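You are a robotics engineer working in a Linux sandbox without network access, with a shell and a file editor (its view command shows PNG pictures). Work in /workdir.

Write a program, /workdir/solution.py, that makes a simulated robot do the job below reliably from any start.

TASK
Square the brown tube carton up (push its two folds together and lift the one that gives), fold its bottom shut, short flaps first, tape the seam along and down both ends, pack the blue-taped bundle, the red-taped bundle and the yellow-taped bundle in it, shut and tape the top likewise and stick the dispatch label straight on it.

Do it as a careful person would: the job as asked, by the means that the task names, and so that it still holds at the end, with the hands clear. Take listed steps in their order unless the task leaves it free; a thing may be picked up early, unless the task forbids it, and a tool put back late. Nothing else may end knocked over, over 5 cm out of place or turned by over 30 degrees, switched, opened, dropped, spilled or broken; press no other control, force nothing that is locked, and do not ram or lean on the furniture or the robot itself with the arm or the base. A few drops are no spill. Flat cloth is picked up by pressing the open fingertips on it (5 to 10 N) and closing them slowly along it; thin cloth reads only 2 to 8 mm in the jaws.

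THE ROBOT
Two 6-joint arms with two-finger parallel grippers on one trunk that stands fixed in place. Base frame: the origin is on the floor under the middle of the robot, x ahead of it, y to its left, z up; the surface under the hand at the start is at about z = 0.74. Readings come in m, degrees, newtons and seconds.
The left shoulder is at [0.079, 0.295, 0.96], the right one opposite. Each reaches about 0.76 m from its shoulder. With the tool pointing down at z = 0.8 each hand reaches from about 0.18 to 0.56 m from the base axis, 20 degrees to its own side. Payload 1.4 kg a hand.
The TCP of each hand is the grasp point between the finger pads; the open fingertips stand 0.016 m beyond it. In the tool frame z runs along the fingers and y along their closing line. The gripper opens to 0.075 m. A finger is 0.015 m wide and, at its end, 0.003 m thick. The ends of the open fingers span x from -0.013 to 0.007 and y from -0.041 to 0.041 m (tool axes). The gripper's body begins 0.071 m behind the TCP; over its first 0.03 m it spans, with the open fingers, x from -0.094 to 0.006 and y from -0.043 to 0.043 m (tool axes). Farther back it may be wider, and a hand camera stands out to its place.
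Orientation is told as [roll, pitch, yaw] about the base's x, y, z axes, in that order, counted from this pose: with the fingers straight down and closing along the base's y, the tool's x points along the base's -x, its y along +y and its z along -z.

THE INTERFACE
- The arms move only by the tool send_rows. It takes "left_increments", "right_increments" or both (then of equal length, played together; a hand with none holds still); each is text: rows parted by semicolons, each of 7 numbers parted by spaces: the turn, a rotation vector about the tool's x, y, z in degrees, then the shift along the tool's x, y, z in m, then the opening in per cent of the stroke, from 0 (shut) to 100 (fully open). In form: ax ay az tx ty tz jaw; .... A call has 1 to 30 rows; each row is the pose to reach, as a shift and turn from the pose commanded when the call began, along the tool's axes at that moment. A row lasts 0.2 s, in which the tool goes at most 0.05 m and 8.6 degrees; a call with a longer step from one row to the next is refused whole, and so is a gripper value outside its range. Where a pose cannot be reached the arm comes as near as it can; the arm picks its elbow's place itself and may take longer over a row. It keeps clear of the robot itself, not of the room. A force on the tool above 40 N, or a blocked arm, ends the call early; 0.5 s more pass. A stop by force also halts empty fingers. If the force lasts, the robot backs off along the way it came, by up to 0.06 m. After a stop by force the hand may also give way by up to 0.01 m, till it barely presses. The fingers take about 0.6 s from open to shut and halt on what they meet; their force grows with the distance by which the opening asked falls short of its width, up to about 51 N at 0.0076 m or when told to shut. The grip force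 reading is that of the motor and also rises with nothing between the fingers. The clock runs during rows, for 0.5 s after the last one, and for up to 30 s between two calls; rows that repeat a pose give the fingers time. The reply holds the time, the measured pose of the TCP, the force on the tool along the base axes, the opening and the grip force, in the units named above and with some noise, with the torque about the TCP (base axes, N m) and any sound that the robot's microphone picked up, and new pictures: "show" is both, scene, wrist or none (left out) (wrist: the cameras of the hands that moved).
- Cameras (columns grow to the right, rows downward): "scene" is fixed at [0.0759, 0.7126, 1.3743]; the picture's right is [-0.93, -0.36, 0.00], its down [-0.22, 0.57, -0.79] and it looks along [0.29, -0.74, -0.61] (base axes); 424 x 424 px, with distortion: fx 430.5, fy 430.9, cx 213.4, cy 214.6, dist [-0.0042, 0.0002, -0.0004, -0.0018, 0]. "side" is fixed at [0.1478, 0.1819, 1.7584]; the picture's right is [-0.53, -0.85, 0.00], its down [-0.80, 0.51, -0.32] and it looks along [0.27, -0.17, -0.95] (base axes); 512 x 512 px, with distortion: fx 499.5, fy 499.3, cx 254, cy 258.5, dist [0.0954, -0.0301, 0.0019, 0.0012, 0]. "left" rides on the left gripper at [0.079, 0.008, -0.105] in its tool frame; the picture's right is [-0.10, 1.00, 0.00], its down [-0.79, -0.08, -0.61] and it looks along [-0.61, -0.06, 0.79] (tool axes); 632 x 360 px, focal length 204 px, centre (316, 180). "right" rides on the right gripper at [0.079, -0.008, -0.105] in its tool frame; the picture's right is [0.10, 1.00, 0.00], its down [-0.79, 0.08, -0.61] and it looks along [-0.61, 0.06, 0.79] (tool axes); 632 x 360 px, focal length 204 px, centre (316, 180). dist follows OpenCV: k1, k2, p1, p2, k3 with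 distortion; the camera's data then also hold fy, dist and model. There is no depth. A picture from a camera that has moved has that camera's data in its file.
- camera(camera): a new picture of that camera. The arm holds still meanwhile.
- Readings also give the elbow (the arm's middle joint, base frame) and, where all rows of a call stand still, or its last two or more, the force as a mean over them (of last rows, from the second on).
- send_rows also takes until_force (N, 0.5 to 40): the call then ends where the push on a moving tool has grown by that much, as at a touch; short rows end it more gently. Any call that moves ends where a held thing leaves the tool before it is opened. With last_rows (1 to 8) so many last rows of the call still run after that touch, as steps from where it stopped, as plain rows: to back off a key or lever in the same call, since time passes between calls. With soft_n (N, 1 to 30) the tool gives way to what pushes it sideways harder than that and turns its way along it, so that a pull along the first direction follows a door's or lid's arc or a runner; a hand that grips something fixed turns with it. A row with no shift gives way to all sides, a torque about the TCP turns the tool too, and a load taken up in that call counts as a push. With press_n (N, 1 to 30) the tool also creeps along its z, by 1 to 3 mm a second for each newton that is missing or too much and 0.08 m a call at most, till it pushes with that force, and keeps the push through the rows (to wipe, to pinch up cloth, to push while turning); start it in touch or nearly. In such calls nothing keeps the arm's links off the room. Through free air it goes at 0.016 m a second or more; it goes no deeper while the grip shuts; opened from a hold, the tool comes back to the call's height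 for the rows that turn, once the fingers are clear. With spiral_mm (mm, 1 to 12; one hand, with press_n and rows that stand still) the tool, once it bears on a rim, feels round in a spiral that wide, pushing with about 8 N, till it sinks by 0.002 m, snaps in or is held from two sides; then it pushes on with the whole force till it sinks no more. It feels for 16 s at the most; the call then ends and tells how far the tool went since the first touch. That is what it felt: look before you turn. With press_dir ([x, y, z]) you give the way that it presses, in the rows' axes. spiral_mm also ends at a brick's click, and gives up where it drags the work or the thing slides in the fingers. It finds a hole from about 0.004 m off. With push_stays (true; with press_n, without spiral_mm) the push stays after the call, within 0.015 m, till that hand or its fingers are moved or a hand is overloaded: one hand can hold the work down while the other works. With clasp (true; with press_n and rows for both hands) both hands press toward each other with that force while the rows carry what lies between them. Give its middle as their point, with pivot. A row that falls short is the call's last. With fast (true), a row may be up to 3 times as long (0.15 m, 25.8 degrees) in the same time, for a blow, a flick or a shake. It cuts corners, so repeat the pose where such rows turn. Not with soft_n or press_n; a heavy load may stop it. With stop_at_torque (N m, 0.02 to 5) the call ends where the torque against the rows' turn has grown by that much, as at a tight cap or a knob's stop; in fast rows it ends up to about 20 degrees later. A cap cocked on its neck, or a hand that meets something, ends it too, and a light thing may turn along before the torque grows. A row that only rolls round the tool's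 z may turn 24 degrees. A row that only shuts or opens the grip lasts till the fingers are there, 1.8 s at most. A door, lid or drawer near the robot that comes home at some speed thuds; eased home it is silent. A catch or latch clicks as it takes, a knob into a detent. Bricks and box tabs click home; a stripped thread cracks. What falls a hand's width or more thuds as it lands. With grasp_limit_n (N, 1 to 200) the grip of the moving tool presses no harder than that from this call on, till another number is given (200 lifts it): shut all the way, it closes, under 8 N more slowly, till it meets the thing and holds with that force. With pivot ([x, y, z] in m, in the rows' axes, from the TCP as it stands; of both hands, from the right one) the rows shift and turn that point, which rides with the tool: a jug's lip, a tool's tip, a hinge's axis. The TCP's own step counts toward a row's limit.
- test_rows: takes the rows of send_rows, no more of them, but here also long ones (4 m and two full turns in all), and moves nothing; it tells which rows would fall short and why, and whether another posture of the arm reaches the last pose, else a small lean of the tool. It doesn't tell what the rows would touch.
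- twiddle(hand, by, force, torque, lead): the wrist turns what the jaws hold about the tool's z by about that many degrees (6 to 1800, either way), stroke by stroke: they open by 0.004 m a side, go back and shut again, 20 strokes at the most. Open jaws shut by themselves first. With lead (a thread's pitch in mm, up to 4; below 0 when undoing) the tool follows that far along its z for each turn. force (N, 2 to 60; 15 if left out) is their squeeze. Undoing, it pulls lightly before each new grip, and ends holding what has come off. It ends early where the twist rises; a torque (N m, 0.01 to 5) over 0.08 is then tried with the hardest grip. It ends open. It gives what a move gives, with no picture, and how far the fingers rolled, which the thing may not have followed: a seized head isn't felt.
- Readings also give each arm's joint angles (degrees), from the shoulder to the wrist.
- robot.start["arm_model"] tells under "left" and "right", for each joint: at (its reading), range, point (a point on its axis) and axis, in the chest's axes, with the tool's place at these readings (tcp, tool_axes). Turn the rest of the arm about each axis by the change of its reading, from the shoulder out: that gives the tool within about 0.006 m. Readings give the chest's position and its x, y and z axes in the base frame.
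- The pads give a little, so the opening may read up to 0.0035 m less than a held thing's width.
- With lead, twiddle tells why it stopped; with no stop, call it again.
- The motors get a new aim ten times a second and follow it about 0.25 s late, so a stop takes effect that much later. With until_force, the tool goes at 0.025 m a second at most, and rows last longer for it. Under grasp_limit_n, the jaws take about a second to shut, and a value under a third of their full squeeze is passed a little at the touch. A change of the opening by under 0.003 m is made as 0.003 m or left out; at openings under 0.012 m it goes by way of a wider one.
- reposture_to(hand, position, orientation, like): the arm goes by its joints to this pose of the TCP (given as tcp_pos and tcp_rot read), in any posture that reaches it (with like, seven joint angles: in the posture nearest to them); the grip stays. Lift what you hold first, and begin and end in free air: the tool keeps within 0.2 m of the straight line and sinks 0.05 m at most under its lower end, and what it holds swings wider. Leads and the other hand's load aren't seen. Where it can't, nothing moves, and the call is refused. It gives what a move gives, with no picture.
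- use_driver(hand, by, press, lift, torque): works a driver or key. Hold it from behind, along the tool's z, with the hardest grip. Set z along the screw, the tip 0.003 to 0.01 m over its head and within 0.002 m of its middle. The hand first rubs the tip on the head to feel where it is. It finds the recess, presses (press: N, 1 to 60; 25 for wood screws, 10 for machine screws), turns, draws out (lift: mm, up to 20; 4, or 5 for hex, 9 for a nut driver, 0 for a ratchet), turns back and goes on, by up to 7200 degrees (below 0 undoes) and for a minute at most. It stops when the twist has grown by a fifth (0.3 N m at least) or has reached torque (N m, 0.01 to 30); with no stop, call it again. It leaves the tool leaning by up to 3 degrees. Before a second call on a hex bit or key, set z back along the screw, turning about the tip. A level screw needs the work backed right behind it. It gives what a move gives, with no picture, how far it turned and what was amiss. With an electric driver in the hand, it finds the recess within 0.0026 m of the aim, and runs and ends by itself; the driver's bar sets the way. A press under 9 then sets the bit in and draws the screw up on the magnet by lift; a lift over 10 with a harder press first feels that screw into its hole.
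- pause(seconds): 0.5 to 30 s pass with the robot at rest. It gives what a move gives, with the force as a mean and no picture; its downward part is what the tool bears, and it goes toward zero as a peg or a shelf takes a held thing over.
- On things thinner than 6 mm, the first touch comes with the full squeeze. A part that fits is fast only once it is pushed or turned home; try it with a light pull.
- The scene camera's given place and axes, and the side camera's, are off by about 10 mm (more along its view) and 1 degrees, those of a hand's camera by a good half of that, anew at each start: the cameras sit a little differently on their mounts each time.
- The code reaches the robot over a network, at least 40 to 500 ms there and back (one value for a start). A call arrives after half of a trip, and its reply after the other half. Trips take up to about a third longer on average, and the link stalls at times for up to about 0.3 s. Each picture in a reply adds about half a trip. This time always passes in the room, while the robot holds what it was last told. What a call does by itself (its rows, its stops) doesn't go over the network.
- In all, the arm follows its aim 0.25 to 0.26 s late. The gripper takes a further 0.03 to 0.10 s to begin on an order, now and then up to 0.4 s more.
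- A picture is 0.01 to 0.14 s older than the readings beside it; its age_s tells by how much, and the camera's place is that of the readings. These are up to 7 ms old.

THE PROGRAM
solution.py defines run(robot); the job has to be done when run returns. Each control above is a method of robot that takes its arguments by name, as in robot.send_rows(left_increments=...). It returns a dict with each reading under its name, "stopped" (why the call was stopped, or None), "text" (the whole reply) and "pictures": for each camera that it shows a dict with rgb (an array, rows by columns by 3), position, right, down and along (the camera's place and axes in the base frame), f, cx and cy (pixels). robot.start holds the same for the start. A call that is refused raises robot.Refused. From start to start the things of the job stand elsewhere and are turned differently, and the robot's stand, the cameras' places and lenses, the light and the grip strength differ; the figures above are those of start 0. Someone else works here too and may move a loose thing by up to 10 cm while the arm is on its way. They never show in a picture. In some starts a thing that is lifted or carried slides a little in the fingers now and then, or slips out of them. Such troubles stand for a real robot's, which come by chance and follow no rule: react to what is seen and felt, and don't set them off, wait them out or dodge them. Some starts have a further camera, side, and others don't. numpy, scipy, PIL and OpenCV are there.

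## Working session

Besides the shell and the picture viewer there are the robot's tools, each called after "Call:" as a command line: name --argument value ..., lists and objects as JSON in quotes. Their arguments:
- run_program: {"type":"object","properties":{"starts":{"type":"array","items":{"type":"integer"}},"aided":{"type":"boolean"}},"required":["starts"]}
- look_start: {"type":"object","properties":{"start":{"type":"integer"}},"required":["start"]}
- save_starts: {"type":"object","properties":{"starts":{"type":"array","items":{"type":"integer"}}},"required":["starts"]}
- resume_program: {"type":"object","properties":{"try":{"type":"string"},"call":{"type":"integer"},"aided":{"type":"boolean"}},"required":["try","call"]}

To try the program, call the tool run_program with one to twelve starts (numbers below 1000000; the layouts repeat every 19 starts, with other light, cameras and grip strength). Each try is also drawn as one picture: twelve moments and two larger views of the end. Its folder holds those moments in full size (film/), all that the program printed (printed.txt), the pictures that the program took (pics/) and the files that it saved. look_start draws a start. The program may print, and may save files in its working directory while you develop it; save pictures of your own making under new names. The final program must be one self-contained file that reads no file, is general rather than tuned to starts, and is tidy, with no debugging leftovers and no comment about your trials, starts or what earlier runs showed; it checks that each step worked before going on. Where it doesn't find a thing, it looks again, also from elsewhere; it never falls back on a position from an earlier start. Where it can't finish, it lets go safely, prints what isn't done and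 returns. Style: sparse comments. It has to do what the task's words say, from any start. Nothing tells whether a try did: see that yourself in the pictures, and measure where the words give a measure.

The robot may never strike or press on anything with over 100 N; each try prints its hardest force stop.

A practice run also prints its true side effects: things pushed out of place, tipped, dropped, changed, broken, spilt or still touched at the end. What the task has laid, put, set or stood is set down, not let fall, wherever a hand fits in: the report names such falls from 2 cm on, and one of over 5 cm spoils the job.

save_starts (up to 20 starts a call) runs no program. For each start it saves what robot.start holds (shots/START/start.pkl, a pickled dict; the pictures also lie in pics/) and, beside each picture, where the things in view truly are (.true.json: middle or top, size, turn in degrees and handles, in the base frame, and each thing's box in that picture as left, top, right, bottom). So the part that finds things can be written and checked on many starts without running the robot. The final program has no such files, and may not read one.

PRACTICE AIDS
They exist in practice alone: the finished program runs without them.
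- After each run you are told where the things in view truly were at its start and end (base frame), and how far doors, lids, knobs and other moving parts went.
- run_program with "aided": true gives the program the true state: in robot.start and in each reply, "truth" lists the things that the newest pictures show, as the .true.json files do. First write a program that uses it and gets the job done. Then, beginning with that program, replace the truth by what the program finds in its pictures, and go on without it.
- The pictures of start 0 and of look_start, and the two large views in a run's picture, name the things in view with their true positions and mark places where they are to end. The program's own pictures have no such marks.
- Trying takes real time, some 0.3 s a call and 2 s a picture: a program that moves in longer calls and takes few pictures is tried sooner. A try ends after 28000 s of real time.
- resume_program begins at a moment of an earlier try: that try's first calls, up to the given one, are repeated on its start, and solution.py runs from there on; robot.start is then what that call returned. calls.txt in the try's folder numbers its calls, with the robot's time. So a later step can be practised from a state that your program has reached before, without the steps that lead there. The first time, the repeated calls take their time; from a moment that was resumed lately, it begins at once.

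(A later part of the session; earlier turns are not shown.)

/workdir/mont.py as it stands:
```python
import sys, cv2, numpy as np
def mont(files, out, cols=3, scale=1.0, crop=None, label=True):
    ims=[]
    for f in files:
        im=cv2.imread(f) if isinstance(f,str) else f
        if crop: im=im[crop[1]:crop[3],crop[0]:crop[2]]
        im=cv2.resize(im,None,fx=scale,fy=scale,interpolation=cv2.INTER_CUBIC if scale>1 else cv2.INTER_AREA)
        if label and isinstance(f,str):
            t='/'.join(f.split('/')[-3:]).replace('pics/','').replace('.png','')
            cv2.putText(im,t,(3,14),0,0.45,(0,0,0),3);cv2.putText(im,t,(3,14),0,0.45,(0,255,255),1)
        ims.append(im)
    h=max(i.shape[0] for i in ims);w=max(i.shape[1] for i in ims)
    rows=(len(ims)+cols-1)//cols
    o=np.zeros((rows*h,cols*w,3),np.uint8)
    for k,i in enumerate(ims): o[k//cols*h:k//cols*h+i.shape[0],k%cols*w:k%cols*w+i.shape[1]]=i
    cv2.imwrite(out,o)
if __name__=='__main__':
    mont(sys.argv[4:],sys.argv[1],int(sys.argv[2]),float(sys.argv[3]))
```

```bash
cd /workdir; mkdir -p src exp; cat > src/base.py <<'E'
import math

import cv2
import numpy as np
from scipy.optimize import least_squares
from scipy.spatial.transform import Rotation

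UP = np.array([0.0, 0.0, 1.0])
DOWN_POSE = np.diag([-1.0, 1.0, -1.0])
HANDS = ("left", "right")


def vec(*a):
    return np.array(a, float)


def unit(v):
    v = np.asarray(v, float)
    return v / (np.linalg.norm(v) + 1e-12)


def turn(axis, deg):
    return Rotation.from_rotvec(unit(axis) * math.radians(deg)).as_matrix()


def rx(deg):
    return turn((1, 0, 0), deg)


def ry(deg):
    return turn((0, 1, 0), deg)


def rz(deg):
    return turn((0, 0, 1), deg)


def rotvec(R):
    return np.degrees(Rotation.from_matrix(R).as_rotvec())


def from_rotvec(v):
    return Rotation.from_rotvec(np.radians(v)).as_matrix()


def wrap(deg, period=360.0):
    return (deg + period / 2) % period - period / 2


def heading(v):
    return math.degrees(math.atan2(v[1], v[0]))


class Pose:
    def __init__(self, p=(0, 0, 0), R=None):
        self.p = np.array(p, float)
        self.R = np.eye(3) if R is None else np.array(R, float)

    def __matmul__(self, o):
        if isinstance(o, Pose):
            return Pose(self.p + self.R @ o.p, self.R @ o.R)
        return np.asarray(o, float) @ self.R.T + self.p

    def inv(self):
        return Pose(-self.R.T @ self.p, self.R.T)

    def moved(self, *d):
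        return Pose(self.p + np.ravel(d), self.R)

    def turned(self, R, about):
        return Pose(about + R @ (self.p - about), R @ self.R)

    def blend(self, o, t):
        return Pose(self.p + t * (o.p - self.p), self.R @ from_rotvec(t * rotvec(self.R.T @ o.R)))

    def gap(self, o):
        return np.linalg.norm(o.p - self.p), np.linalg.norm(rotvec(self.R.T @ o.R))

    def __repr__(self):
        return "(%.4f %.4f %.4f | %.1f %.1f %.1f)" % (*self.p, *to_rpy(self.R))


def from_rpy(rpy):
    return Rotation.from_euler("xyz", rpy, degrees=True).as_matrix() @ DOWN_POSE


def to_rpy(R):
    M = R @ DOWN_POSE
    return [math.degrees(math.atan2(M[2, 1], M[2, 2])), math.degrees(-math.asin(np.clip(M[2, 0], -1, 1))),
            math.degrees(math.atan2(M[1, 0], M[0, 0]))]


def tool_axes(fingers, camera_side):
    """Orientation with the fingers along one direction and the hand camera toward another."""
    z = unit(fingers)
    x = unit(camera_side - z * np.dot(camera_side, z))
    return np.column_stack([x, np.cross(z, x), z])


def aim(yaw, lean=0.0, roll=0.0):
    """Fingers down, leaning outward along the heading yaw, then rolled about themselves."""
    return rz(yaw) @ ry(-lean) @ DOWN_POSE @ rz(roll)


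# ---------------------------------------------------------------- kinematics

ROOT = {"left": vec(0.06, 0.3, 0.96), "right": vec(0.06, -0.3, 0.96)}
UPPER, FORE, FORE_BEND = 0.264, math.hypot(0.245, 0.06), math.degrees(math.atan2(0.06, 0.245))
WRIST_LINK, WRIST_TO_TCP = 0.074, vec(0.044, 0.0, 0.1663)
LEVEL_POSE = np.array([[0, 0, 1.0], [0, 1, 0], [-1, 0, 0]])
LOW, HIGH = vec(-148, -88, 2, -88, -88, -118), vec(148, 118, 175, 88, 88, 118)


def joints_of(hand, reading):
    q = reading[hand + "_joint angles"]
    s = -1 if hand == "left" else 1
    return vec(s * q[0], q[1], q[3], q[4], -s * (q[5] - 90), s * q[6])


def joint_readings(hand, q):
    s = -1 if hand == "left" else 1
    return [s * q[0], q[1], 0.0, q[2], q[3], 90 - s * q[4], s * q[5]]


def chain(hand, q):
    """Points and axes of the six joints, and the tool's pose."""
    R1 = rz(q[0])
    shoulder = ROOT[hand] + R1 @ vec(0.02, 0, 0)
    elbow = shoulder + R1 @ ry(q[1]) @ vec(0, 0, UPPER)
    R3 = R1 @ ry(q[1] + q[2] - 90)
    knuckle = elbow + R3 @ vec(0.245, 0, 0.06)
    R4 = R3 @ ry(q[3])
    wrist = knuckle + R4 @ vec(WRIST_LINK, 0, 0)
    R6 = R4 @ rz(q[4]) @ rx(q[5]) @ LEVEL_POSE
    points = np.array([ROOT[hand], shoulder, elbow, knuckle, wrist, wrist])
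    axes = np.array([UP, R1[:, 1], R1[:, 1], R1[:, 1], R4[:, 2], R6[:, 2]])
    return points, axes, Pose(wrist + R6 @ WRIST_TO_TCP, R6)


def solve(hand, pose):
    """Joint angles for a pose, and their least distance from a limit in degrees (below 0: out of reach)."""
    w = pose.p - pose.R @ WRIST_TO_TCP - ROOT[hand]
    q1 = heading(w)
    M = rz(-q1) @ pose.R @ LEVEL_POSE.T
    q5 = math.degrees(math.asin(np.clip(M[1, 0], -1, 1)))
    pitch = math.atan2(-M[2, 0], M[0, 0])
    q6 = math.degrees(math.atan2(-M[1, 2], M[1, 1]))
    r = math.hypot(w[0], w[1]) - 0.02 - WRIST_LINK * math.cos(pitch)
    z = w[2] + WRIST_LINK * math.sin(pitch)
    d = math.hypot(r, z)
    bend = math.acos(np.clip((d * d - UPPER ** 2 - FORE ** 2) / (2 * UPPER * FORE), -1, 1))
    q2 = math.degrees(math.atan2(r, z) - math.atan2(FORE * math.sin(bend), UPPER + FORE * math.cos(bend)))
    q3 = math.degrees(bend) + FORE_BEND
    q = vec(q1, q2, q3, wrap(math.degrees(pitch) - q2 - q3 + 90), q5, q6)
    return q, min((q - LOW).min(), (HIGH - q).min(), (UPPER + FORE - 0.004 - d) * 500)
E
cat > src/motion.py <<'E'


# ---------------------------------------------------------------- motion

class Arms:
    def __init__(self, robot):
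        self.robot = robot
        self.last = robot.start
        self.cmd = {h: self.read(h) for h in HANDS}
        self.jaw = {h: min(100.0, robot.start[h + "_width"] / 0.00075) for h in HANDS}

    def read(self, hand, reply=None):
        reply = reply or self.last
        return Pose(reply[hand + "_tcp_pos"], from_rpy(reply[hand + "_tcp_rot"]))

    def force(self, hand):
        return np.array(self.last[hand + "_force"])

    def width(self, hand):
        return self.last[hand + "_width"]

    def send(self, rows, **options):
        """rows: for each hand a list of (pose, jaw)."""
        count = max(len(r) for r in rows.values())
        for first in range(0, count, 30):
            text, ends = {}, {}
            for hand, todo in rows.items():
                part = [todo[min(i, len(todo) - 1)] for i in range(first, min(first + 30, count))]
                back = self.cmd[hand].inv()
                steps = [(back @ pose, jaw) for pose, jaw in part]
                text[hand + "_increments"] = ";".join(
                    "%.3f %.3f %.3f %.5f %.5f %.5f %.1f" % (*rotvec(s.R), *s.p, jaw) for s, jaw in steps)
                ends[hand] = part[-1]
            self.last = self.robot.send_rows(**text, **options)
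            for hand, (pose, jaw) in ends.items():
                self.cmd[hand], self.jaw[hand] = pose, jaw
            if self.last["stopped"]:
                for hand in rows:
                    self.cmd[hand] = self.read(hand)
                return False
        return True

    def move(self, speed=0.2, spin=35.0, jaw=None, hold=0, options=None, **paths):
        """Both hands pass their poses in step."""
        paths = {h: p if isinstance(p, list) else [p] for h, p in paths.items()}
        rows = {h: [] for h in paths}
        here = {h: self.cmd[h] for h in paths}
        jaws = {h: (jaw or {}).get(h, self.jaw[h]) for h in paths}
        for k in range(max(len(p) for p in paths.values())):
            goal = {h: p[min(k, len(p) - 1)] for h, p in paths.items()}
            gaps = np.array([here[h].gap(goal[h]) for h in paths]).max(0)
            n = max(1, math.ceil(max(gaps[0] / (0.2 * speed), gaps[1] / (0.2 * spin)) - 1e-6))
            for h in paths:
                rows[h] += [(here[h].blend(goal[h], (i + 1) / n), jaws[h]) for i in range(n)]
            here = goal
        for h in paths:
            rows[h] += rows[h][-1:] * hold
        return self.send(rows, **(options or {}))

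    def grip(self, options=None, **jaws):
        return self.send({h: [(self.cmd[h], j)] for h, j in jaws.items()}, **(options or {}))

    def swing(self, **goals):
        """Moves by the joints, so that every pose on the way is within reach."""
        ends = {h: (solve(h, self.cmd[h])[0], solve(h, g)[0]) for h, g in goals.items()}
        n = 1
        for h, (a, b) in ends.items():
            way = [chain(h, a + (b - a) * t)[2] for t in np.linspace(0, 1, 21)]
            gaps = np.array([u.gap(v) for u, v in zip(way, way[1:])]).max(0) * 20
            n = max(n, math.ceil(max(gaps[0] / 0.045, gaps[1] / 7.8)))
        return self.move(speed=0.245, spin=42, **{
            h: [chain(h, a + (b - a) * (i + 1) / n)[2] for i in range(n)] for h, (a, b) in ends.items()})

    def look(self, camera):
        reply = self.robot.camera(camera=camera)
        return reply["pictures"][camera]
E
cat > src/dev.py <<'E'


import pickle
np.set_printoptions(precision=4, suppress=True, linewidth=200)
def truth(reply):
    t = reply.get("truth") or []
    if isinstance(t, dict): t = t.get("things", t)
    return {x["name"]: x for x in t}
def st(A, tag=""):
    r = A.last
    print("[%s] t=%.1f stop=%s" % (tag, r["time_s"], r["stopped"]), {k: v for k, v in r.items() if "sound" in k or "heard" in k})
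    for h in HANDS:
        m = A.read(h); d = (m.p - A.cmd[h].p) * 1000
        print("   ", h[0], m, "err", d.round(1), rotvec(m.R @ A.cmd[h].R.T).round(1), "F", r[h + "_force"], "w", r[h + "_width"], r[h + "_grasp_force"])
E
cat > mk.sh <<'E'
#!/bin/bash
cd /workdir; cat src/base.py src/motion.py src/dev.py "$@" > solution.py; python3 -m py_compile solution.py
E
chmod +x mk.sh
cat > exp/e1.py <<'E'

def run(robot):
    A = Arms(robot)
    print([m for m in dir(robot) if not m.startswith('_')])
    print(robot.start.keys()); print(robot.start.get('truth'))
    st(A, 'start')
    log = []
    def shot(h):
        r = robot.camera(camera=h); log.append(r); return r
    A.swing(left=Pose((0.25,0.45,0.98), aim(30,10)))
    print(A.last['text'])
    # gun
    for p, R in [((0.33,-0.42,0.88), aim(0,-15)), ((0.44,-0.40,0.84), aim(0,-20)), ((0.46,-0.33,0.80), aim(-60,0)), ((0.50,-0.20,0.95), aim(40,20)),((0.48,0.0,0.97), aim(20,35))]:
        g = Pose(p, R); print(solve('right', g))
        A.swing(right=g); st(A); r = shot('right')
    print(r['text'])
    A.swing(left=Pose((0.50,0.2,0.97), aim(0,35))); st(A); shot('left')
    shot('scene'); shot('side')
    pickle.dump(log, open('log.pkl','wb'))
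E
./mk.sh exp/e1.py; python3 - <<'E'
import pickle
from solution import *
for s in (0,3,7):
    d=pickle.load(open(f'shots/{s}/start.pkl','rb'))
    for h in HANDS:
        q=joints_of(h,d); P=Pose(d[h+'_tcp_pos'],from_rpy(d[h+'_tcp_rot']))
        print(q,solve(h,P),chain(h,q)[2],P)
E
```

```text
[-15.4  12.9  96.3  72.2   0.3 -15.4] (array([-15.4653,  12.8814,  96.2358,  72.226 ,   0.3547, -15.4621]), np.float64(15.773998515743585)) (0.3288 0.2148 0.9542 | 0.7 1.3 0.0) (0.3289 0.2145 0.9545 | 0.7 1.2 0.0)
[35.1 22.8 82.9 74.4  0.1 34.8] (array([35.072 , 22.7719, 82.9653, 74.2879,  0.1392, 34.7721]), np.float64(13.712110325750928)) (0.3218 -0.0850 0.9546 | 0.0 0.1 0.3) (0.3220 -0.0849 0.9545 | 0.1 0.1 0.3)
[ 19.2  -4.6 114.6  69.8   0.4  19.1] (array([ 19.1589,  -4.6283, 114.6814,  69.7836,   0.4726,  19.0596]), np.float64(18.2163806967759)) (0.2521 0.3834 0.9554 | 0.4 -0.1 0.1) (0.2518 0.3833 0.9552 | 0.5 -0.0 0.1)
[50.4 29.6 73.1 77.3  0.3 50.2] (array([50.4289, 29.5965, 73.1444, 77.2338,  0.2817, 50.1293]), np.float64(10.766180138139362)) (0.2720 0.0106 0.9541 | 0.2 0.2 0.2) (0.2719 0.0107 0.9539 | 0.2 0.2 0.3)
[-29.6  13.3  95.3  71.2  -0.3 -29.4] (array([-29.5894,  13.2528,  95.346 ,  71.2049,  -0.3485, -29.39  ]), np.float64(16.79509779137547)) (0.3050 0.1350 0.9553 | -0.4 -0.0 -0.2) (0.3048 0.1350 0.9554 | -0.4 -0.0 -0.2)
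[-37.8  24.   81.3  74.3  -0.7 -37.7] (array([-37.791 ,  23.9445,  81.2938,  74.2114,  -0.7122, -37.6944]), np.float64(13.788583110214915)) (0.3160 -0.5352 0.9542 | -0.8 0.1 -0.1) (0.3163 -0.5354 0.9545 | -0.9 -0.0 -0.1)
```

Call:
run_program --starts '[8]' --aided true

```text
start 8: the program ran to its end; ended at 18 s after 15 calls; force stops 0; side effects: none; picture: runs/003_start8/film.png
truly, at the start (base frame, m): brown tube carton middle [0.302, 0.017, 0.742], turned -69.0 degrees; blue-taped bundle middle [0.514, 0.013, 0.758], turned 179.0 degrees; brown tube carton inside top [0.26, 0.001, 0.823], turned -69.0 degrees; red-taped bundle middle [0.318, 0.242, 0.758], turned -58.0 degrees; yellow-taped bundle middle [0.358, 0.366, 0.758], turned -95.0 degrees; dispatch label middle [0.572, -0.189, 0.815], turned -111.0 degrees; brown tube carton left top flap middle [0.369, 0.087, 0.748], turned to 0.0 degrees (shut 90.0, open 0.0); brown tube carton front bottom flap middle [0.217, -0.016, 0.742], turned to 0.0 degrees (shut 90.0, open 0.0); brown tube carton back bottom flap middle [0.275, -0.165, 0.751], turned to 0.0 degrees (shut 90.0, open 0.0); brown tube carton left bottom flap middle [0.206, 0.023, 0.748], turned to 0.0 degrees (shut 90.0, open 0.0); brown tube carton back wall middle [0.36, -0.131, 0.751], turned to 178.0 degrees (shut 90.0, open 0.0); brown tube carton left wall middle [0.287, 0.055, 0.748], turned to 2.0 degrees (shut 90.0, open 0.0); brown tube carton front top flap middle [0.387, 0.051, 0.742], turned to 0.0 degrees (shut 90.0, open 0.0); brown tube carton back top flap middle [0.445, -0.098, 0.751], turned to 0.0 degrees (shut 90.0, open 0.0); leaflet middle [0.674, 0.11, 0.873], turned -90.0 degrees; blue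 tape gun middle [0.343, -0.398, 0.769], turned 5.0 degrees
truly, at the end (base frame, m): brown tube carton middle [0.302, 0.017, 0.742], turned -69.0 degrees; blue-taped bundle middle [0.514, 0.013, 0.758], turned 179.0 degrees; brown tube carton inside top [0.26, 0.001, 0.823], turned -69.0 degrees; red-taped bundle middle [0.318, 0.242, 0.758], turned -58.0 degrees; yellow-taped bundle middle [0.358, 0.366, 0.758], turned -95.0 degrees; dispatch label middle [0.572, -0.189, 0.815], turned -111.0 degrees; leaflet middle [0.674, 0.11, 0.873], turned -90.0 degrees; brown tube carton back top flap middle [0.445, -0.098, 0.751], turned to 0.0 degrees (shut 90.0, open 0.0); brown tube carton front top flap middle [0.387, 0.051, 0.742], turned to 0.0 degrees (shut 90.0, open 0.0); brown tube carton left top flap middle [0.369, 0.087, 0.748], turned to 0.0 degrees (shut 90.0, open 0.0); brown tube carton back wall middle [0.36, -0.131, 0.751], turned to 178.0 degrees (shut 90.0, open 0.0); brown tube carton left wall middle [0.287, 0.055, 0.748], turned to 2.0 degrees (shut 90.0, open 0.0); label feeder middle [0.596, -0.199, 0.777], turned -111.0 degrees; brown tube carton back bottom flap middle [0.275, -0.165, 0.751], turned to 0.0 degrees (shut 90.0, open 0.0); brown tube carton front bottom flap middle [0.217, -0.016, 0.742], turned to 0.0 degrees (shut 90.0, open 0.0); brown tube carton left bottom flap middle [0.206, 0.023, 0.748], turned to 0.0 degrees (shut 90.0, open 0.0)
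truly, parts that move: brown tube carton left top flap turns from 90 (shut) to 0 (open) degrees: 0 at the start, 0 to 0 on the way, 0 at the end; brown tube carton front bottom flap turns from 90 (shut) to 0 (open) degrees: 0 at the start, 0 to 0 on the way, 0 at the end; brown tube carton back bottom flap turns from 90 (shut) to 0 (open) degrees: 0 at the start, 0 to 0 on the way, 0 at the end; brown tube carton left bottom flap turns from 90 (shut) to 0 (open) degrees: 0 at the start, 0 to 0 on the way, 0 at the end; brown tube carton back wall turns from 90 (shut) to 0 (open) degrees: 178 at the start, 178 to 178 on the way, 178 at the end; brown tube carton left wall turns from 90 (shut) to 0 (open) degrees: 2 at the start, 2 to 2 on the way, 2 at the end; brown tube carton front top flap turns from 90 (shut) to 0 (open) degrees: 0 at the start, 0 to 0 on the way, 0 at the end; brown tube carton back top flap turns from 90 (shut) to 0 (open) degrees: 0 at the start, 0 to 0 on the way, 0 at the end
, 66.9, 89.1, -8.0]
left_elbow: [0.0541, 0.2951, 1.2228]
right_tcp_pos: [0.2649, -0.0672, 1.0048]
right_tcp_rot: [-0.1, 0.0, 0.2]
right_force: [0.0, -0.2, 0.1]
right_moment: [-0.04, -0.02, 0.02]
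right_width: 0.075
right_grasp_force: 0.0
right_joint angles: [43.2, 15.6, 0.0, 81.2, 83.4, 90.1, 43.0]
right_elbow: [0.1259, -0.2381, 1.2141]
left joints allow a turn about the tool's z of: [110.0, -130.0]
chest position: [0.0, 0.0, 0.96]
chest axes: [[1.0, 0.0, 0.0], [0.0, 1.0, 0.0], [0.0, 0.0, 1.0]]
(array([-18.6502,  31.024 ,  92.4939,  70.7274,  -4.7477, -18.0566]), np.float64(17.272600124330438))
[] t=4.4 stop=None {}
    l (0.2478 0.4516 0.9790 | 0.4 -9.5 29.9) err [-2.2  1.6 -1. ] [ 0.1  0.6 -0. ] F [0.7, 1.1, 0.7] w 0.075 0.0
    r (0.3326 -0.4183 0.8808 | -0.1 14.8 -0.5) err [2.6 1.7 0.8] [-0.1 -0.2 -0.5] F [0.5, 0.7, 1.1] w 0.075 0.1
(array([-11.8108,  66.2455,  41.0186,  92.345 ,  -4.0143, -11.1168]), np.float64(-4.3450174558570325))
[] t=6.0 stop=None {}
    l (0.2476 0.4518 0.9790 | 0.4 -9.5 30.0) err [-2.4  1.8 -1. ] [0.1 0.6 0.1] F [1.1, 0.4, -0.1] w 0.075 0.0
    r (0.4274 -0.4061 0.8490 | -0.1 18.6 0.1) err [-12.6  -6.1   9. ] [-0.1 -1.4  0.1] F [-4.3, 0.4, -0.6] w 0.075 0.1
(array([-9.1677, 43.3631, 86.6653, 49.9716,  0.    , 50.8323]), np.float64(38.02842288672727))
[] t=8.7 stop=None {}
    l (0.2477 0.4517 0.9790 | 0.4 -9.5 29.9) err [-2.3  1.7 -1. ] [ 0.1  0.6 -0. ] F [0.1, 1.2, 1.0] w 0.075 0.0
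    r (0.4485 -0.3407 0.8108 | 0.6 -1.4 -59.8) err [-11.5 -10.7  10.8] [-0.9 -1.2  0.2] F [6.5, -1.8, 0.8] w 0.075 0.1
(array([ 11.8745,  32.7442,  68.8059,  60.6537,   9.2783, -26.6697]), 27.19558859259011)
[] t=12.5 stop=None {}
    l (0.2476 0.4517 0.9789 | 0.4 -9.5 30.0) err [-2.4  1.7 -1.1] [0.1 0.6 0.1] F [0.8, 1.9, -0.3] w 0.075 0.0
    r (0.4861 -0.2069 0.9571 | -0.5 -20.5 39.6) err [-13.9  -6.9   7.1] [-0.  -0.7 -0.6] F [7.7, 1.6, 1.7] w 0.075 0.0
(array([37.5213, 33.6414, 67.1154, 45.5113, -9.9438, 14.4998]), 25.461986131392806)
[] t=14.3 stop=None {}
    l (0.2475 0.4520 0.9786 | 0.4 -9.5 30.0) err [-2.5  2.  -1.4] [0.1 0.6 0.1] F [0.9, 0.4, -0.1] w 0.075 0.1
    r (0.4650 -0.0068 0.9815 | -0.2 -36.0 20.1) err [-15.   -6.8  11.5] [ 0.2 -1.  -0. ] F [-1.4, -1.7, -2.3] w 0.075 0.0
taken
[] t=17.3 stop=None {}
    l (0.4977 0.1996 0.9696 | -0.1 -35.1 -0.1) err [-2.3 -0.4 -0.4] [-0.1 -0.1 -0.2] F [-4.4, 2.0, -1.6] w 0.075 0.0
    r (0.4647 -0.0064 0.9811 | -0.2 -36.0 20.2) err [-15.3  -6.4  11.1] [ 0.2 -1.   0.1] F [0.2, -0.2, 0.4] w 0.075 0.1
```

```bash
cd /workdir; ls runs/003_start8 runs/003_start8/*; head -c 1500 runs/003_start8/printed.txt; cat runs/003_start8/calls.txt | cut -c1-200; python3 mont.py v/a.png 2 1.5 runs/003_start8/pics/*right.png runs/003_start8/pics/*left.png
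```

```text
runs/003_start8/calls.txt
runs/003_start8/film.png
runs/003_start8/log.pkl
runs/003_start8/printed.txt
runs/003_start8/solution.py

runs/003_start8:
calls.txt
film
film.png
log.pkl
pics
printed.txt
solution.py

runs/003_start8/film:
00_0s.png
01_0s.png
02_6s.png
03_6s.png
04_6s.png
05_12s.png
06_12s.png
07_18s.png
08_18s.png
09_18s.png
10_18s.png
11_18s.png

runs/003_start8/pics:
000_left.json
000_left.png
000_right.json
000_right.png
000_scene.json
000_scene.png
000_side.json
000_side.png
003_right.json
003_right.png
006_right.json
006_right.png
008_right.json
008_right.png
011_right.json
011_right.png
013_right.json
013_right.png
015_left.json
015_left.png
016_scene.json
016_scene.png
017_side.json
017_side.png
['Refused', 'start']
dict_keys(['stopped', 'text', 'time_s', 'left_tcp_pos', 'left_tcp_rot', 'left_force', 'left_moment', 'left_width', 'left_grasp_force', 'left_joint angles', 'left_elbow', 'right_tcp_pos', 'right_tcp_rot', 'right_force', 'right_moment', 'right_width', 'right_grasp_force', 'right_joint angles', 'right_elbow', 'chest position', 'chest axes', 'truth', 'pictures', 'arm_model'])
[{'name': 'brown tube carton', 'centre': [0.302, 0.017, 0.742], 'size': [0.24, 0.101, 0.004], 'yaw': -69.0, 'tilt': 0, 'foot_top_z': [0.74, 0.743]}, {'name': 'blue-taped bundle', 'centre': [0.514, 0.013, 0.758], 'size': [0.038, 0.22, 0.035], 'yaw': 179.0, 'tilt': 0, 'foot_top_z': [0.74, 0.775]}, {'name': 'brown tube carton inside', 'top': [0.26, 0.001, 0.823], 'size': [0.228, 0.148], 'yaw': -69.0}, {'name': 'red-taped bundle', 'centre': [0.318, 0.242, 0.758], 'size': [0.038, 0.22, 0.035], 'yaw': -58.0, 'tilt': 0, 'foot_top_z': [0.74, 0.775]}, {'name': 'yellow-taped bundle', 'centre': [0.358, 0.366, 0.758], 'size': [0.038, 0.22, 0.035], 'yaw': -95.0, 'tilt': 0,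 'foot_top_z': [0.74, 0.775]}, {'name': 'dispatch label', 'centre': [0.572, -0.189, 0.815], 'size': [0.076, 0.114, 0.0], 'yaw': -111.0, 'tilt': 0, 'foot_top_z': [0.814, 0.816]}, {'name': 'brown tube carton left top flap', 'centre': [0.369, 0.087, 0.748], 'handles': [[0.399, 0.099, 0.748]], 'moves': 'turns', 'axis': [-0.37, 0.93, -0.03], 'pivot': [0.331, 0.072, 0.748], 'now': 0.0, 'shut_open': [90.0, 0.0]}, {'name': 'brown tube carto1 1.8 s send_rows
2 4.4 s send_rows
3 4.5 s camera
4 6.0 s send_rows
5 6.2 s camera
6 8.7 s send_rows
7 8.8 s camera
8 12.5 s send_rows
9 12.6 s camera
10 14.3 s send_rows
11 14.4 s camera
12 17.3 s send_rows
13 17.4 s camera
14 17.6 s camera
15 17.8 s camera
```

View /workdir/v/a.png

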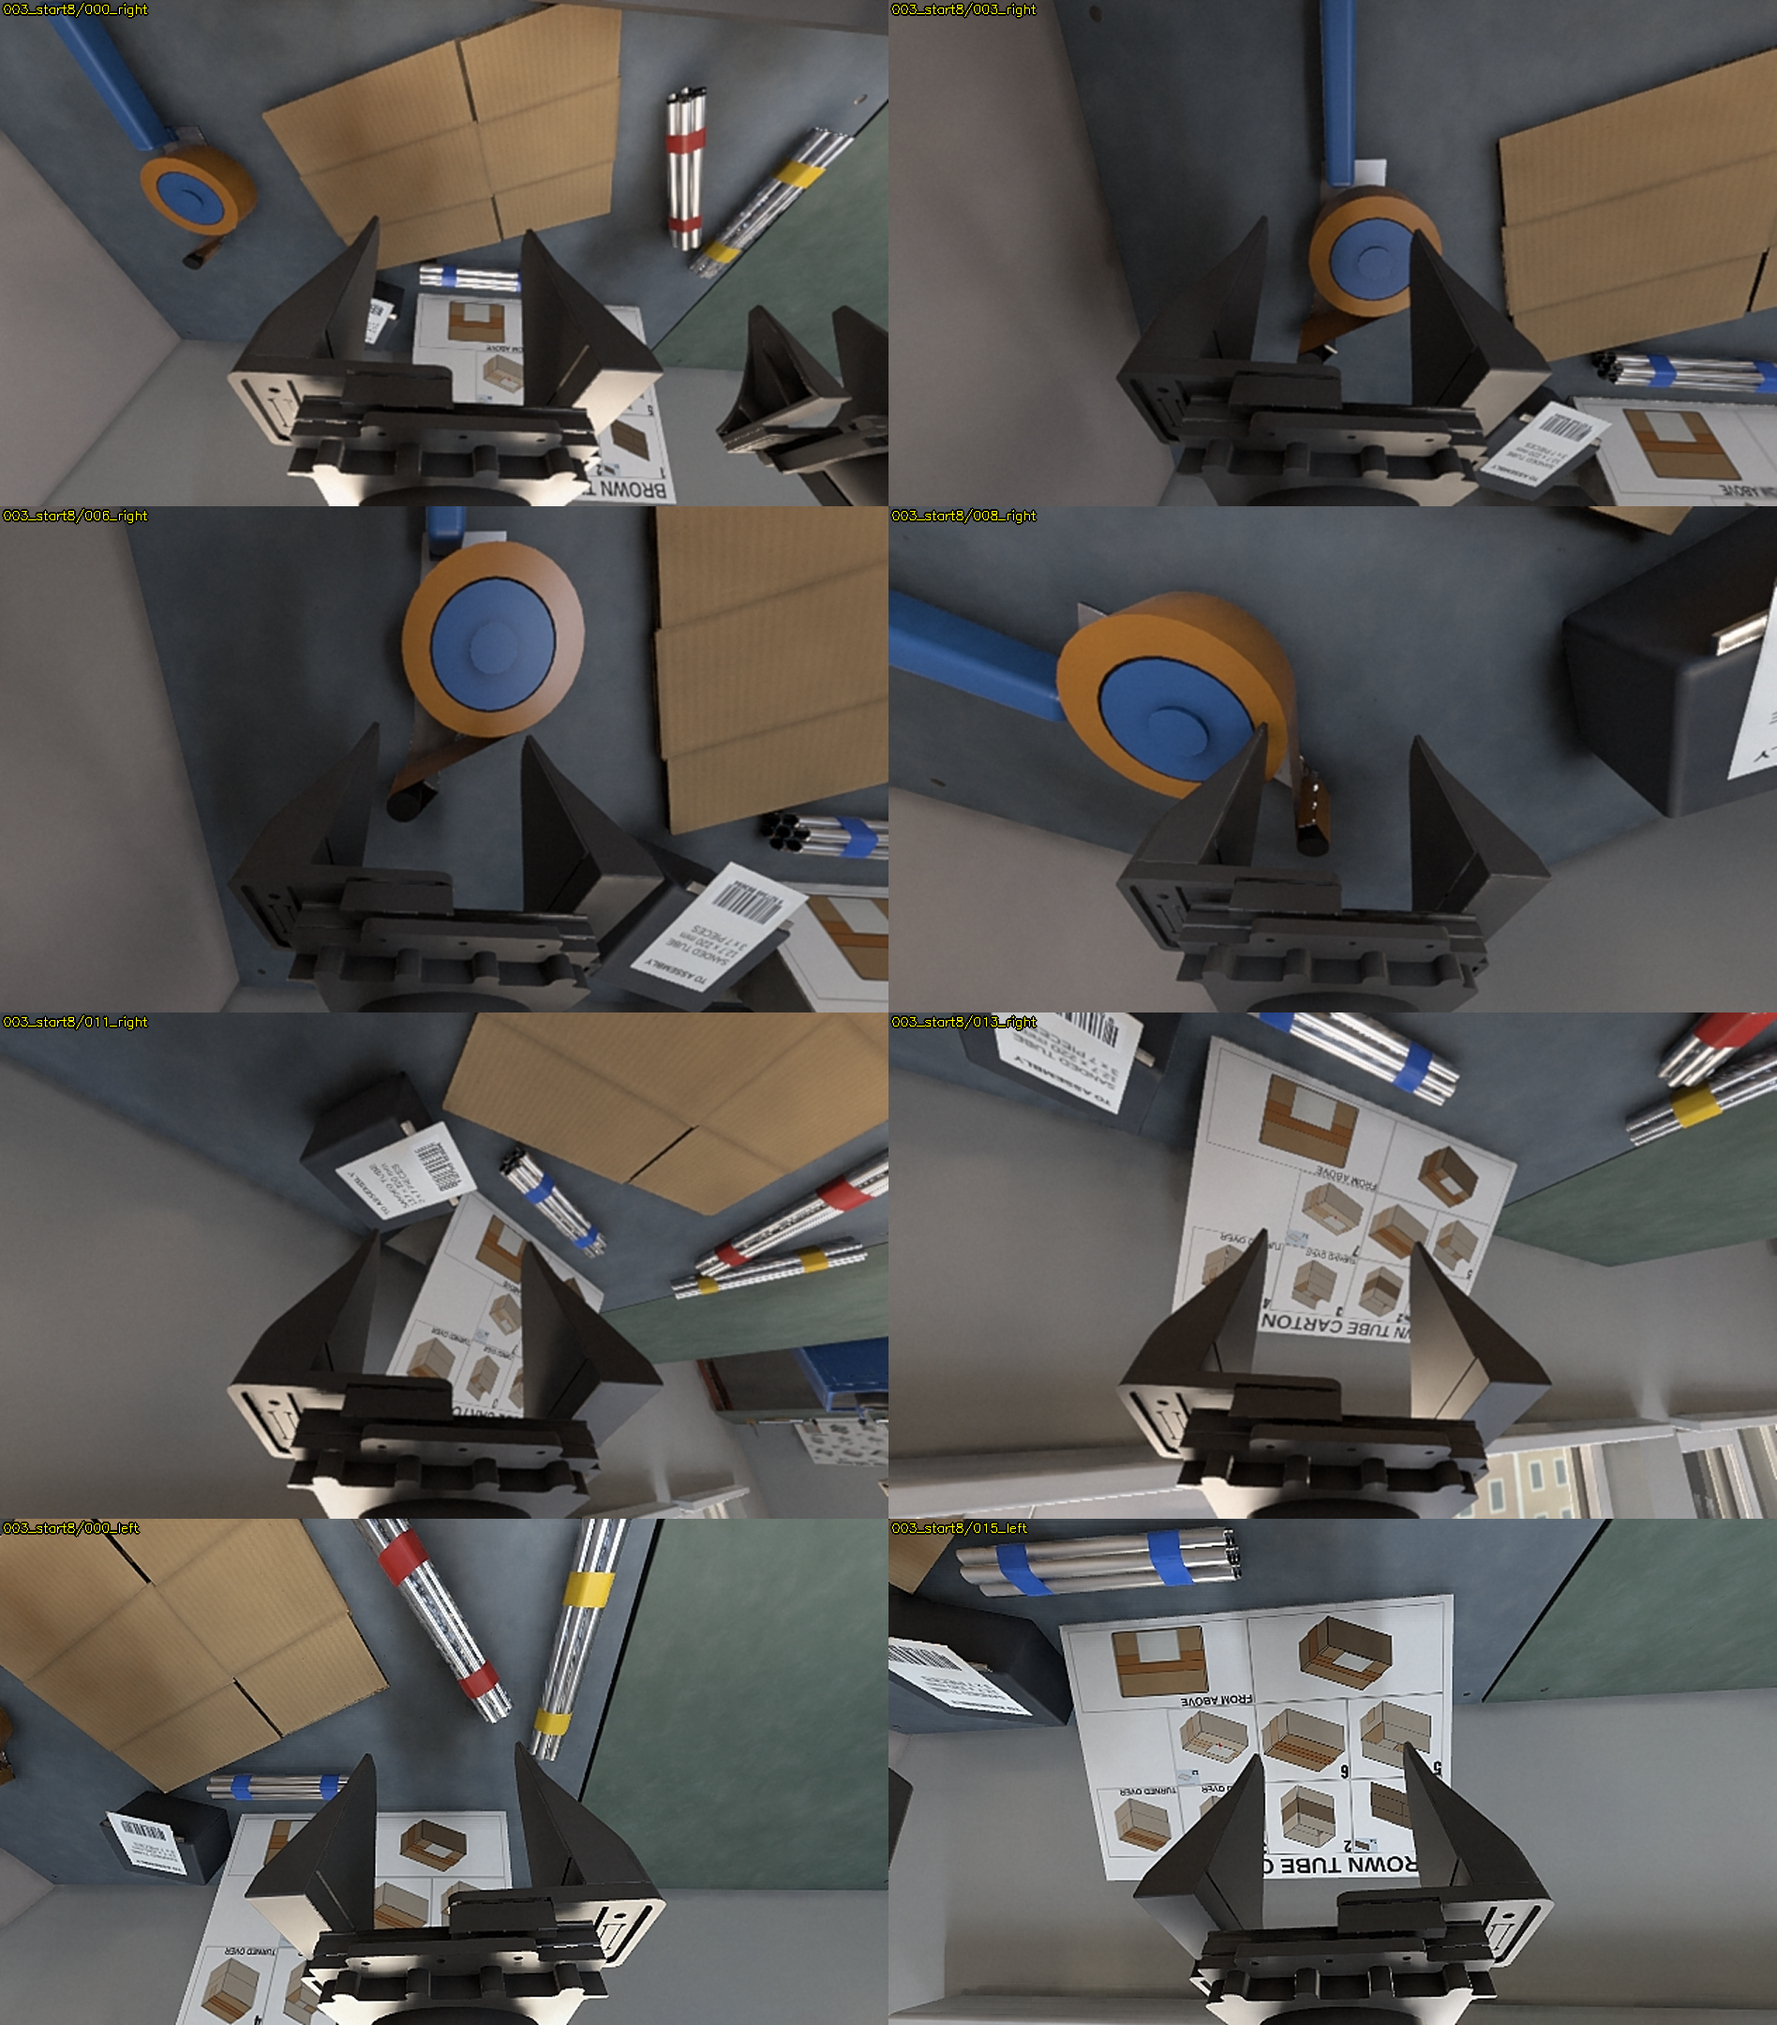

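View /workdir/runs/003_start8/film.png

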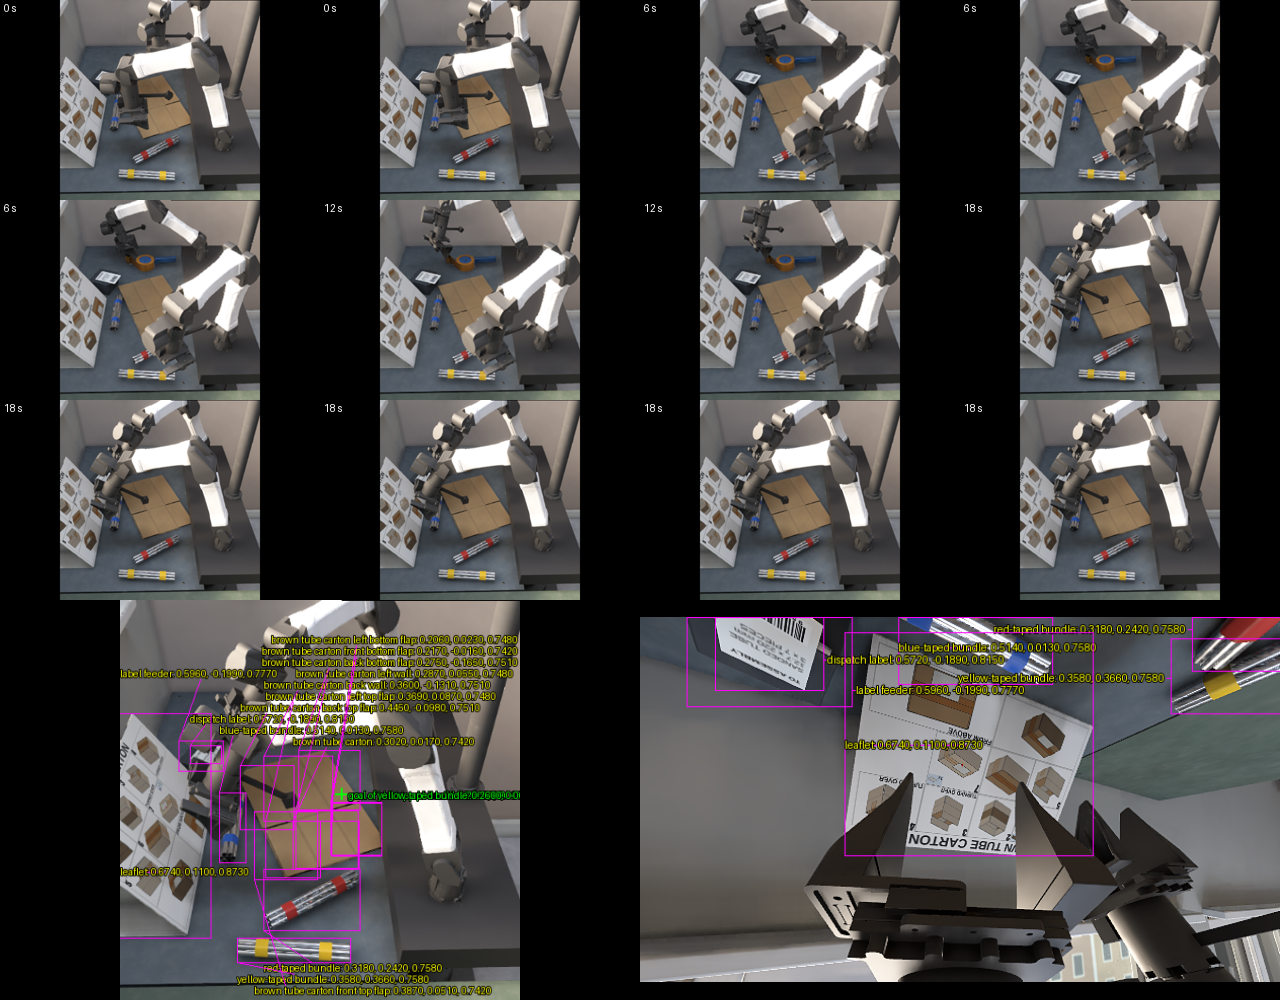

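```bash
cd /workdir; python3 - <<'E'
import cv2
from mont import mont
a=cv2.imread('runs/003_start8/pics/015_left.png')[50:260,115:410][::-1,::-1]
b=cv2.imread('runs/003_start8/pics/006_right.png')[130:240,255:385]
c=cv2.imread('runs/003_start8/pics/008_right.png')[150:260,250:380]
import numpy as np
g=lambda x:(255*(x/255.)**0.6).astype('uint8')
A=cv2.resize(a,None,fx=4.2,fy=4.2,interpolation=cv2.INTER_LANCZOS4)
B=np.vstack([cv2.resize(g(x),None,fx=4,fy=4,interpolation=cv2.INTER_LANCZOS4) for x in (b,c)])
cv2.imwrite('v/a.png',np.hstack([A[:880],B]))
E
```

```text
(no output)
```

View /workdir/v/a.png

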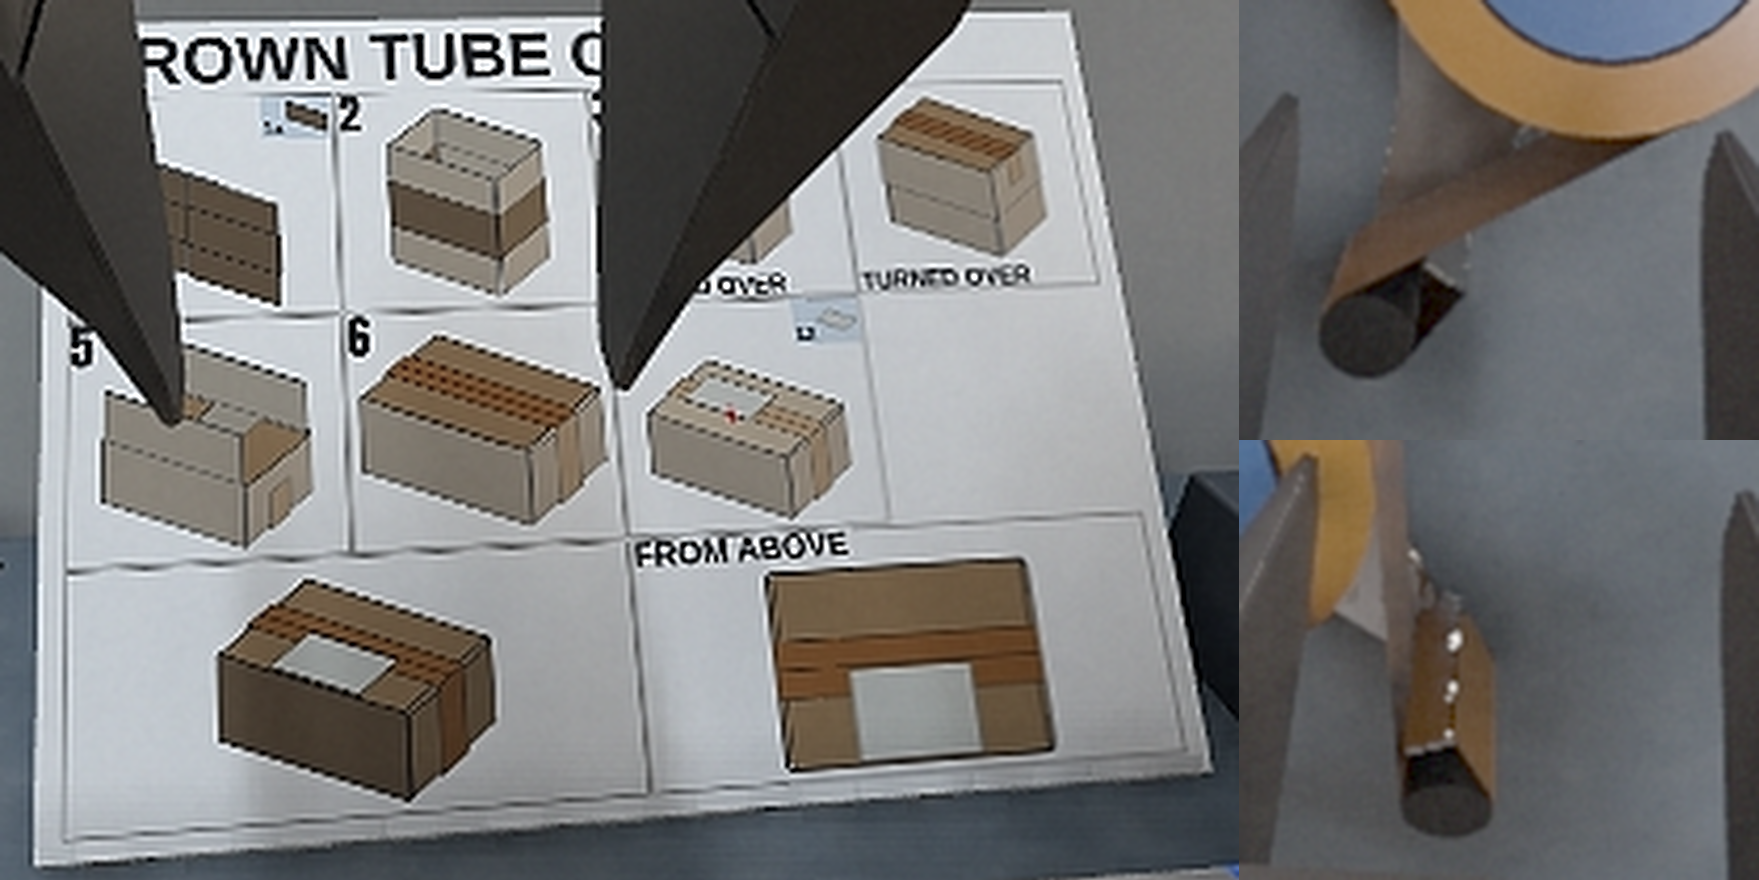

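```bash
cd /workdir; cat > tl.py <<'E'
import pickle,json,sys,glob,os
import numpy as np, cv2
exec(open('/workdir/src/base.py').read())
from mont import mont
np.set_printoptions(precision=4,suppress=True,linewidth=200)
def proj(c,P):
    P=np.atleast_2d(P)-c['position']; R=np.array([c['right'],c['down'],c['along']]); X=P@R.T
    x,y=X[:,0]/X[:,2],X[:,1]/X[:,2]
    if 'dist' in c:
        k1,k2,p1,p2,k3=c['dist']; r=x*x+y*y; g=1+k1*r+k2*r*r+k3*r**3
        x,y=x*g+2*p1*x*y+p2*(r+2*x*x),y*g+p1*(r+2*y*y)+2*p2*x*y
    return np.c_[c['f']*x+c['cx'],c.get('fy',c['f'])*y+c['cy']]
def truth(r): return {x['name']:x for x in r.get('truth') or []}
def poly(im,pts,s=1,col=(0,255,0),closed=True):
    cv2.polylines(im,[np.round((np.array(pts)+0.5)*s*8-4).astype(np.int32)],closed,col,1,cv2.LINE_AA,3)
def loadpic(path):
    c=json.load(open(path.replace('.png','.json'))); c={k:(np.array(v) if isinstance(v,list) else v) for k,v in c.items()}; c['rgb']=cv2.imread(path)[:,:,::-1].copy(); return c
E
python3 - <<'E'
from tl import *
log=pickle.load(open('runs/003_start8/log.pkl','rb'))
print(log[0].keys())
ims=[]
cs=[loadpic('runs/003_start8/pics/%s.png'%n) for n in ('000_right','000_left','003_right','011_right','000_scene','000_side')]
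for c in cs:
    im=cv2.resize(c['rgb'][:,:,::-1],None,fx=1.3,fy=1.3)
    F=Pose((0.302,0.017,0.75),rz(-68.6))
    poly(im,proj(c,F@np.array([[-.12,-.13,0],[.28,-.13,0],[.28,.13,0],[-.12,.13,0]])),1.3)
    F=Pose((0.572,-0.189,0.815),rz(-111))
    poly(im,proj(c,F@np.array([[-.038,-.057,0],[.038,-.057,0],[.038,.057,0],[-.038,.057,0]])),1.3)
    ims.append(im[:470])
mont(ims,'v/a.png',2)
for r in log: print([ (n,t) for n,t in truth(r).items() if 'gun' in n])
E
```

```text
dict_keys(['stopped', 'text', 'taken', 'truth', 'pictures'])
[('blue tape gun', {'name': 'blue tape gun', 'centre': [0.343, -0.398, 0.769], 'size': [0.307, 0.125, 0.058], 'yaw': 5.0, 'tilt': 0, 'foot_top_z': [0.74, 0.798], 'handles': [[0.252, -0.423, 0.769]]})]
[('blue tape gun', {'name': 'blue tape gun', 'centre': [0.343, -0.398, 0.769], 'size': [0.307, 0.125, 0.058], 'yaw': 5.0, 'tilt': 0, 'foot_top_z': [0.74, 0.798], 'handles': [[0.252, -0.423, 0.769]]})]
[('blue tape gun', {'name': 'blue tape gun', 'centre': [0.344, -0.398, 0.769], 'size': [0.307, 0.125, 0.058], 'yaw': 5.0, 'tilt': 0, 'foot_top_z': [0.74, 0.799], 'handles': [[0.252, -0.423, 0.769]]})]
[('blue tape gun', {'name': 'blue tape gun', 'centre': [0.344, -0.398, 0.769], 'size': [0.307, 0.125, 0.058], 'yaw': 5.0, 'tilt': 0, 'foot_top_z': [0.74, 0.798], 'handles': [[0.252, -0.424, 0.769]]})]
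[]
[]
[]
[]
```

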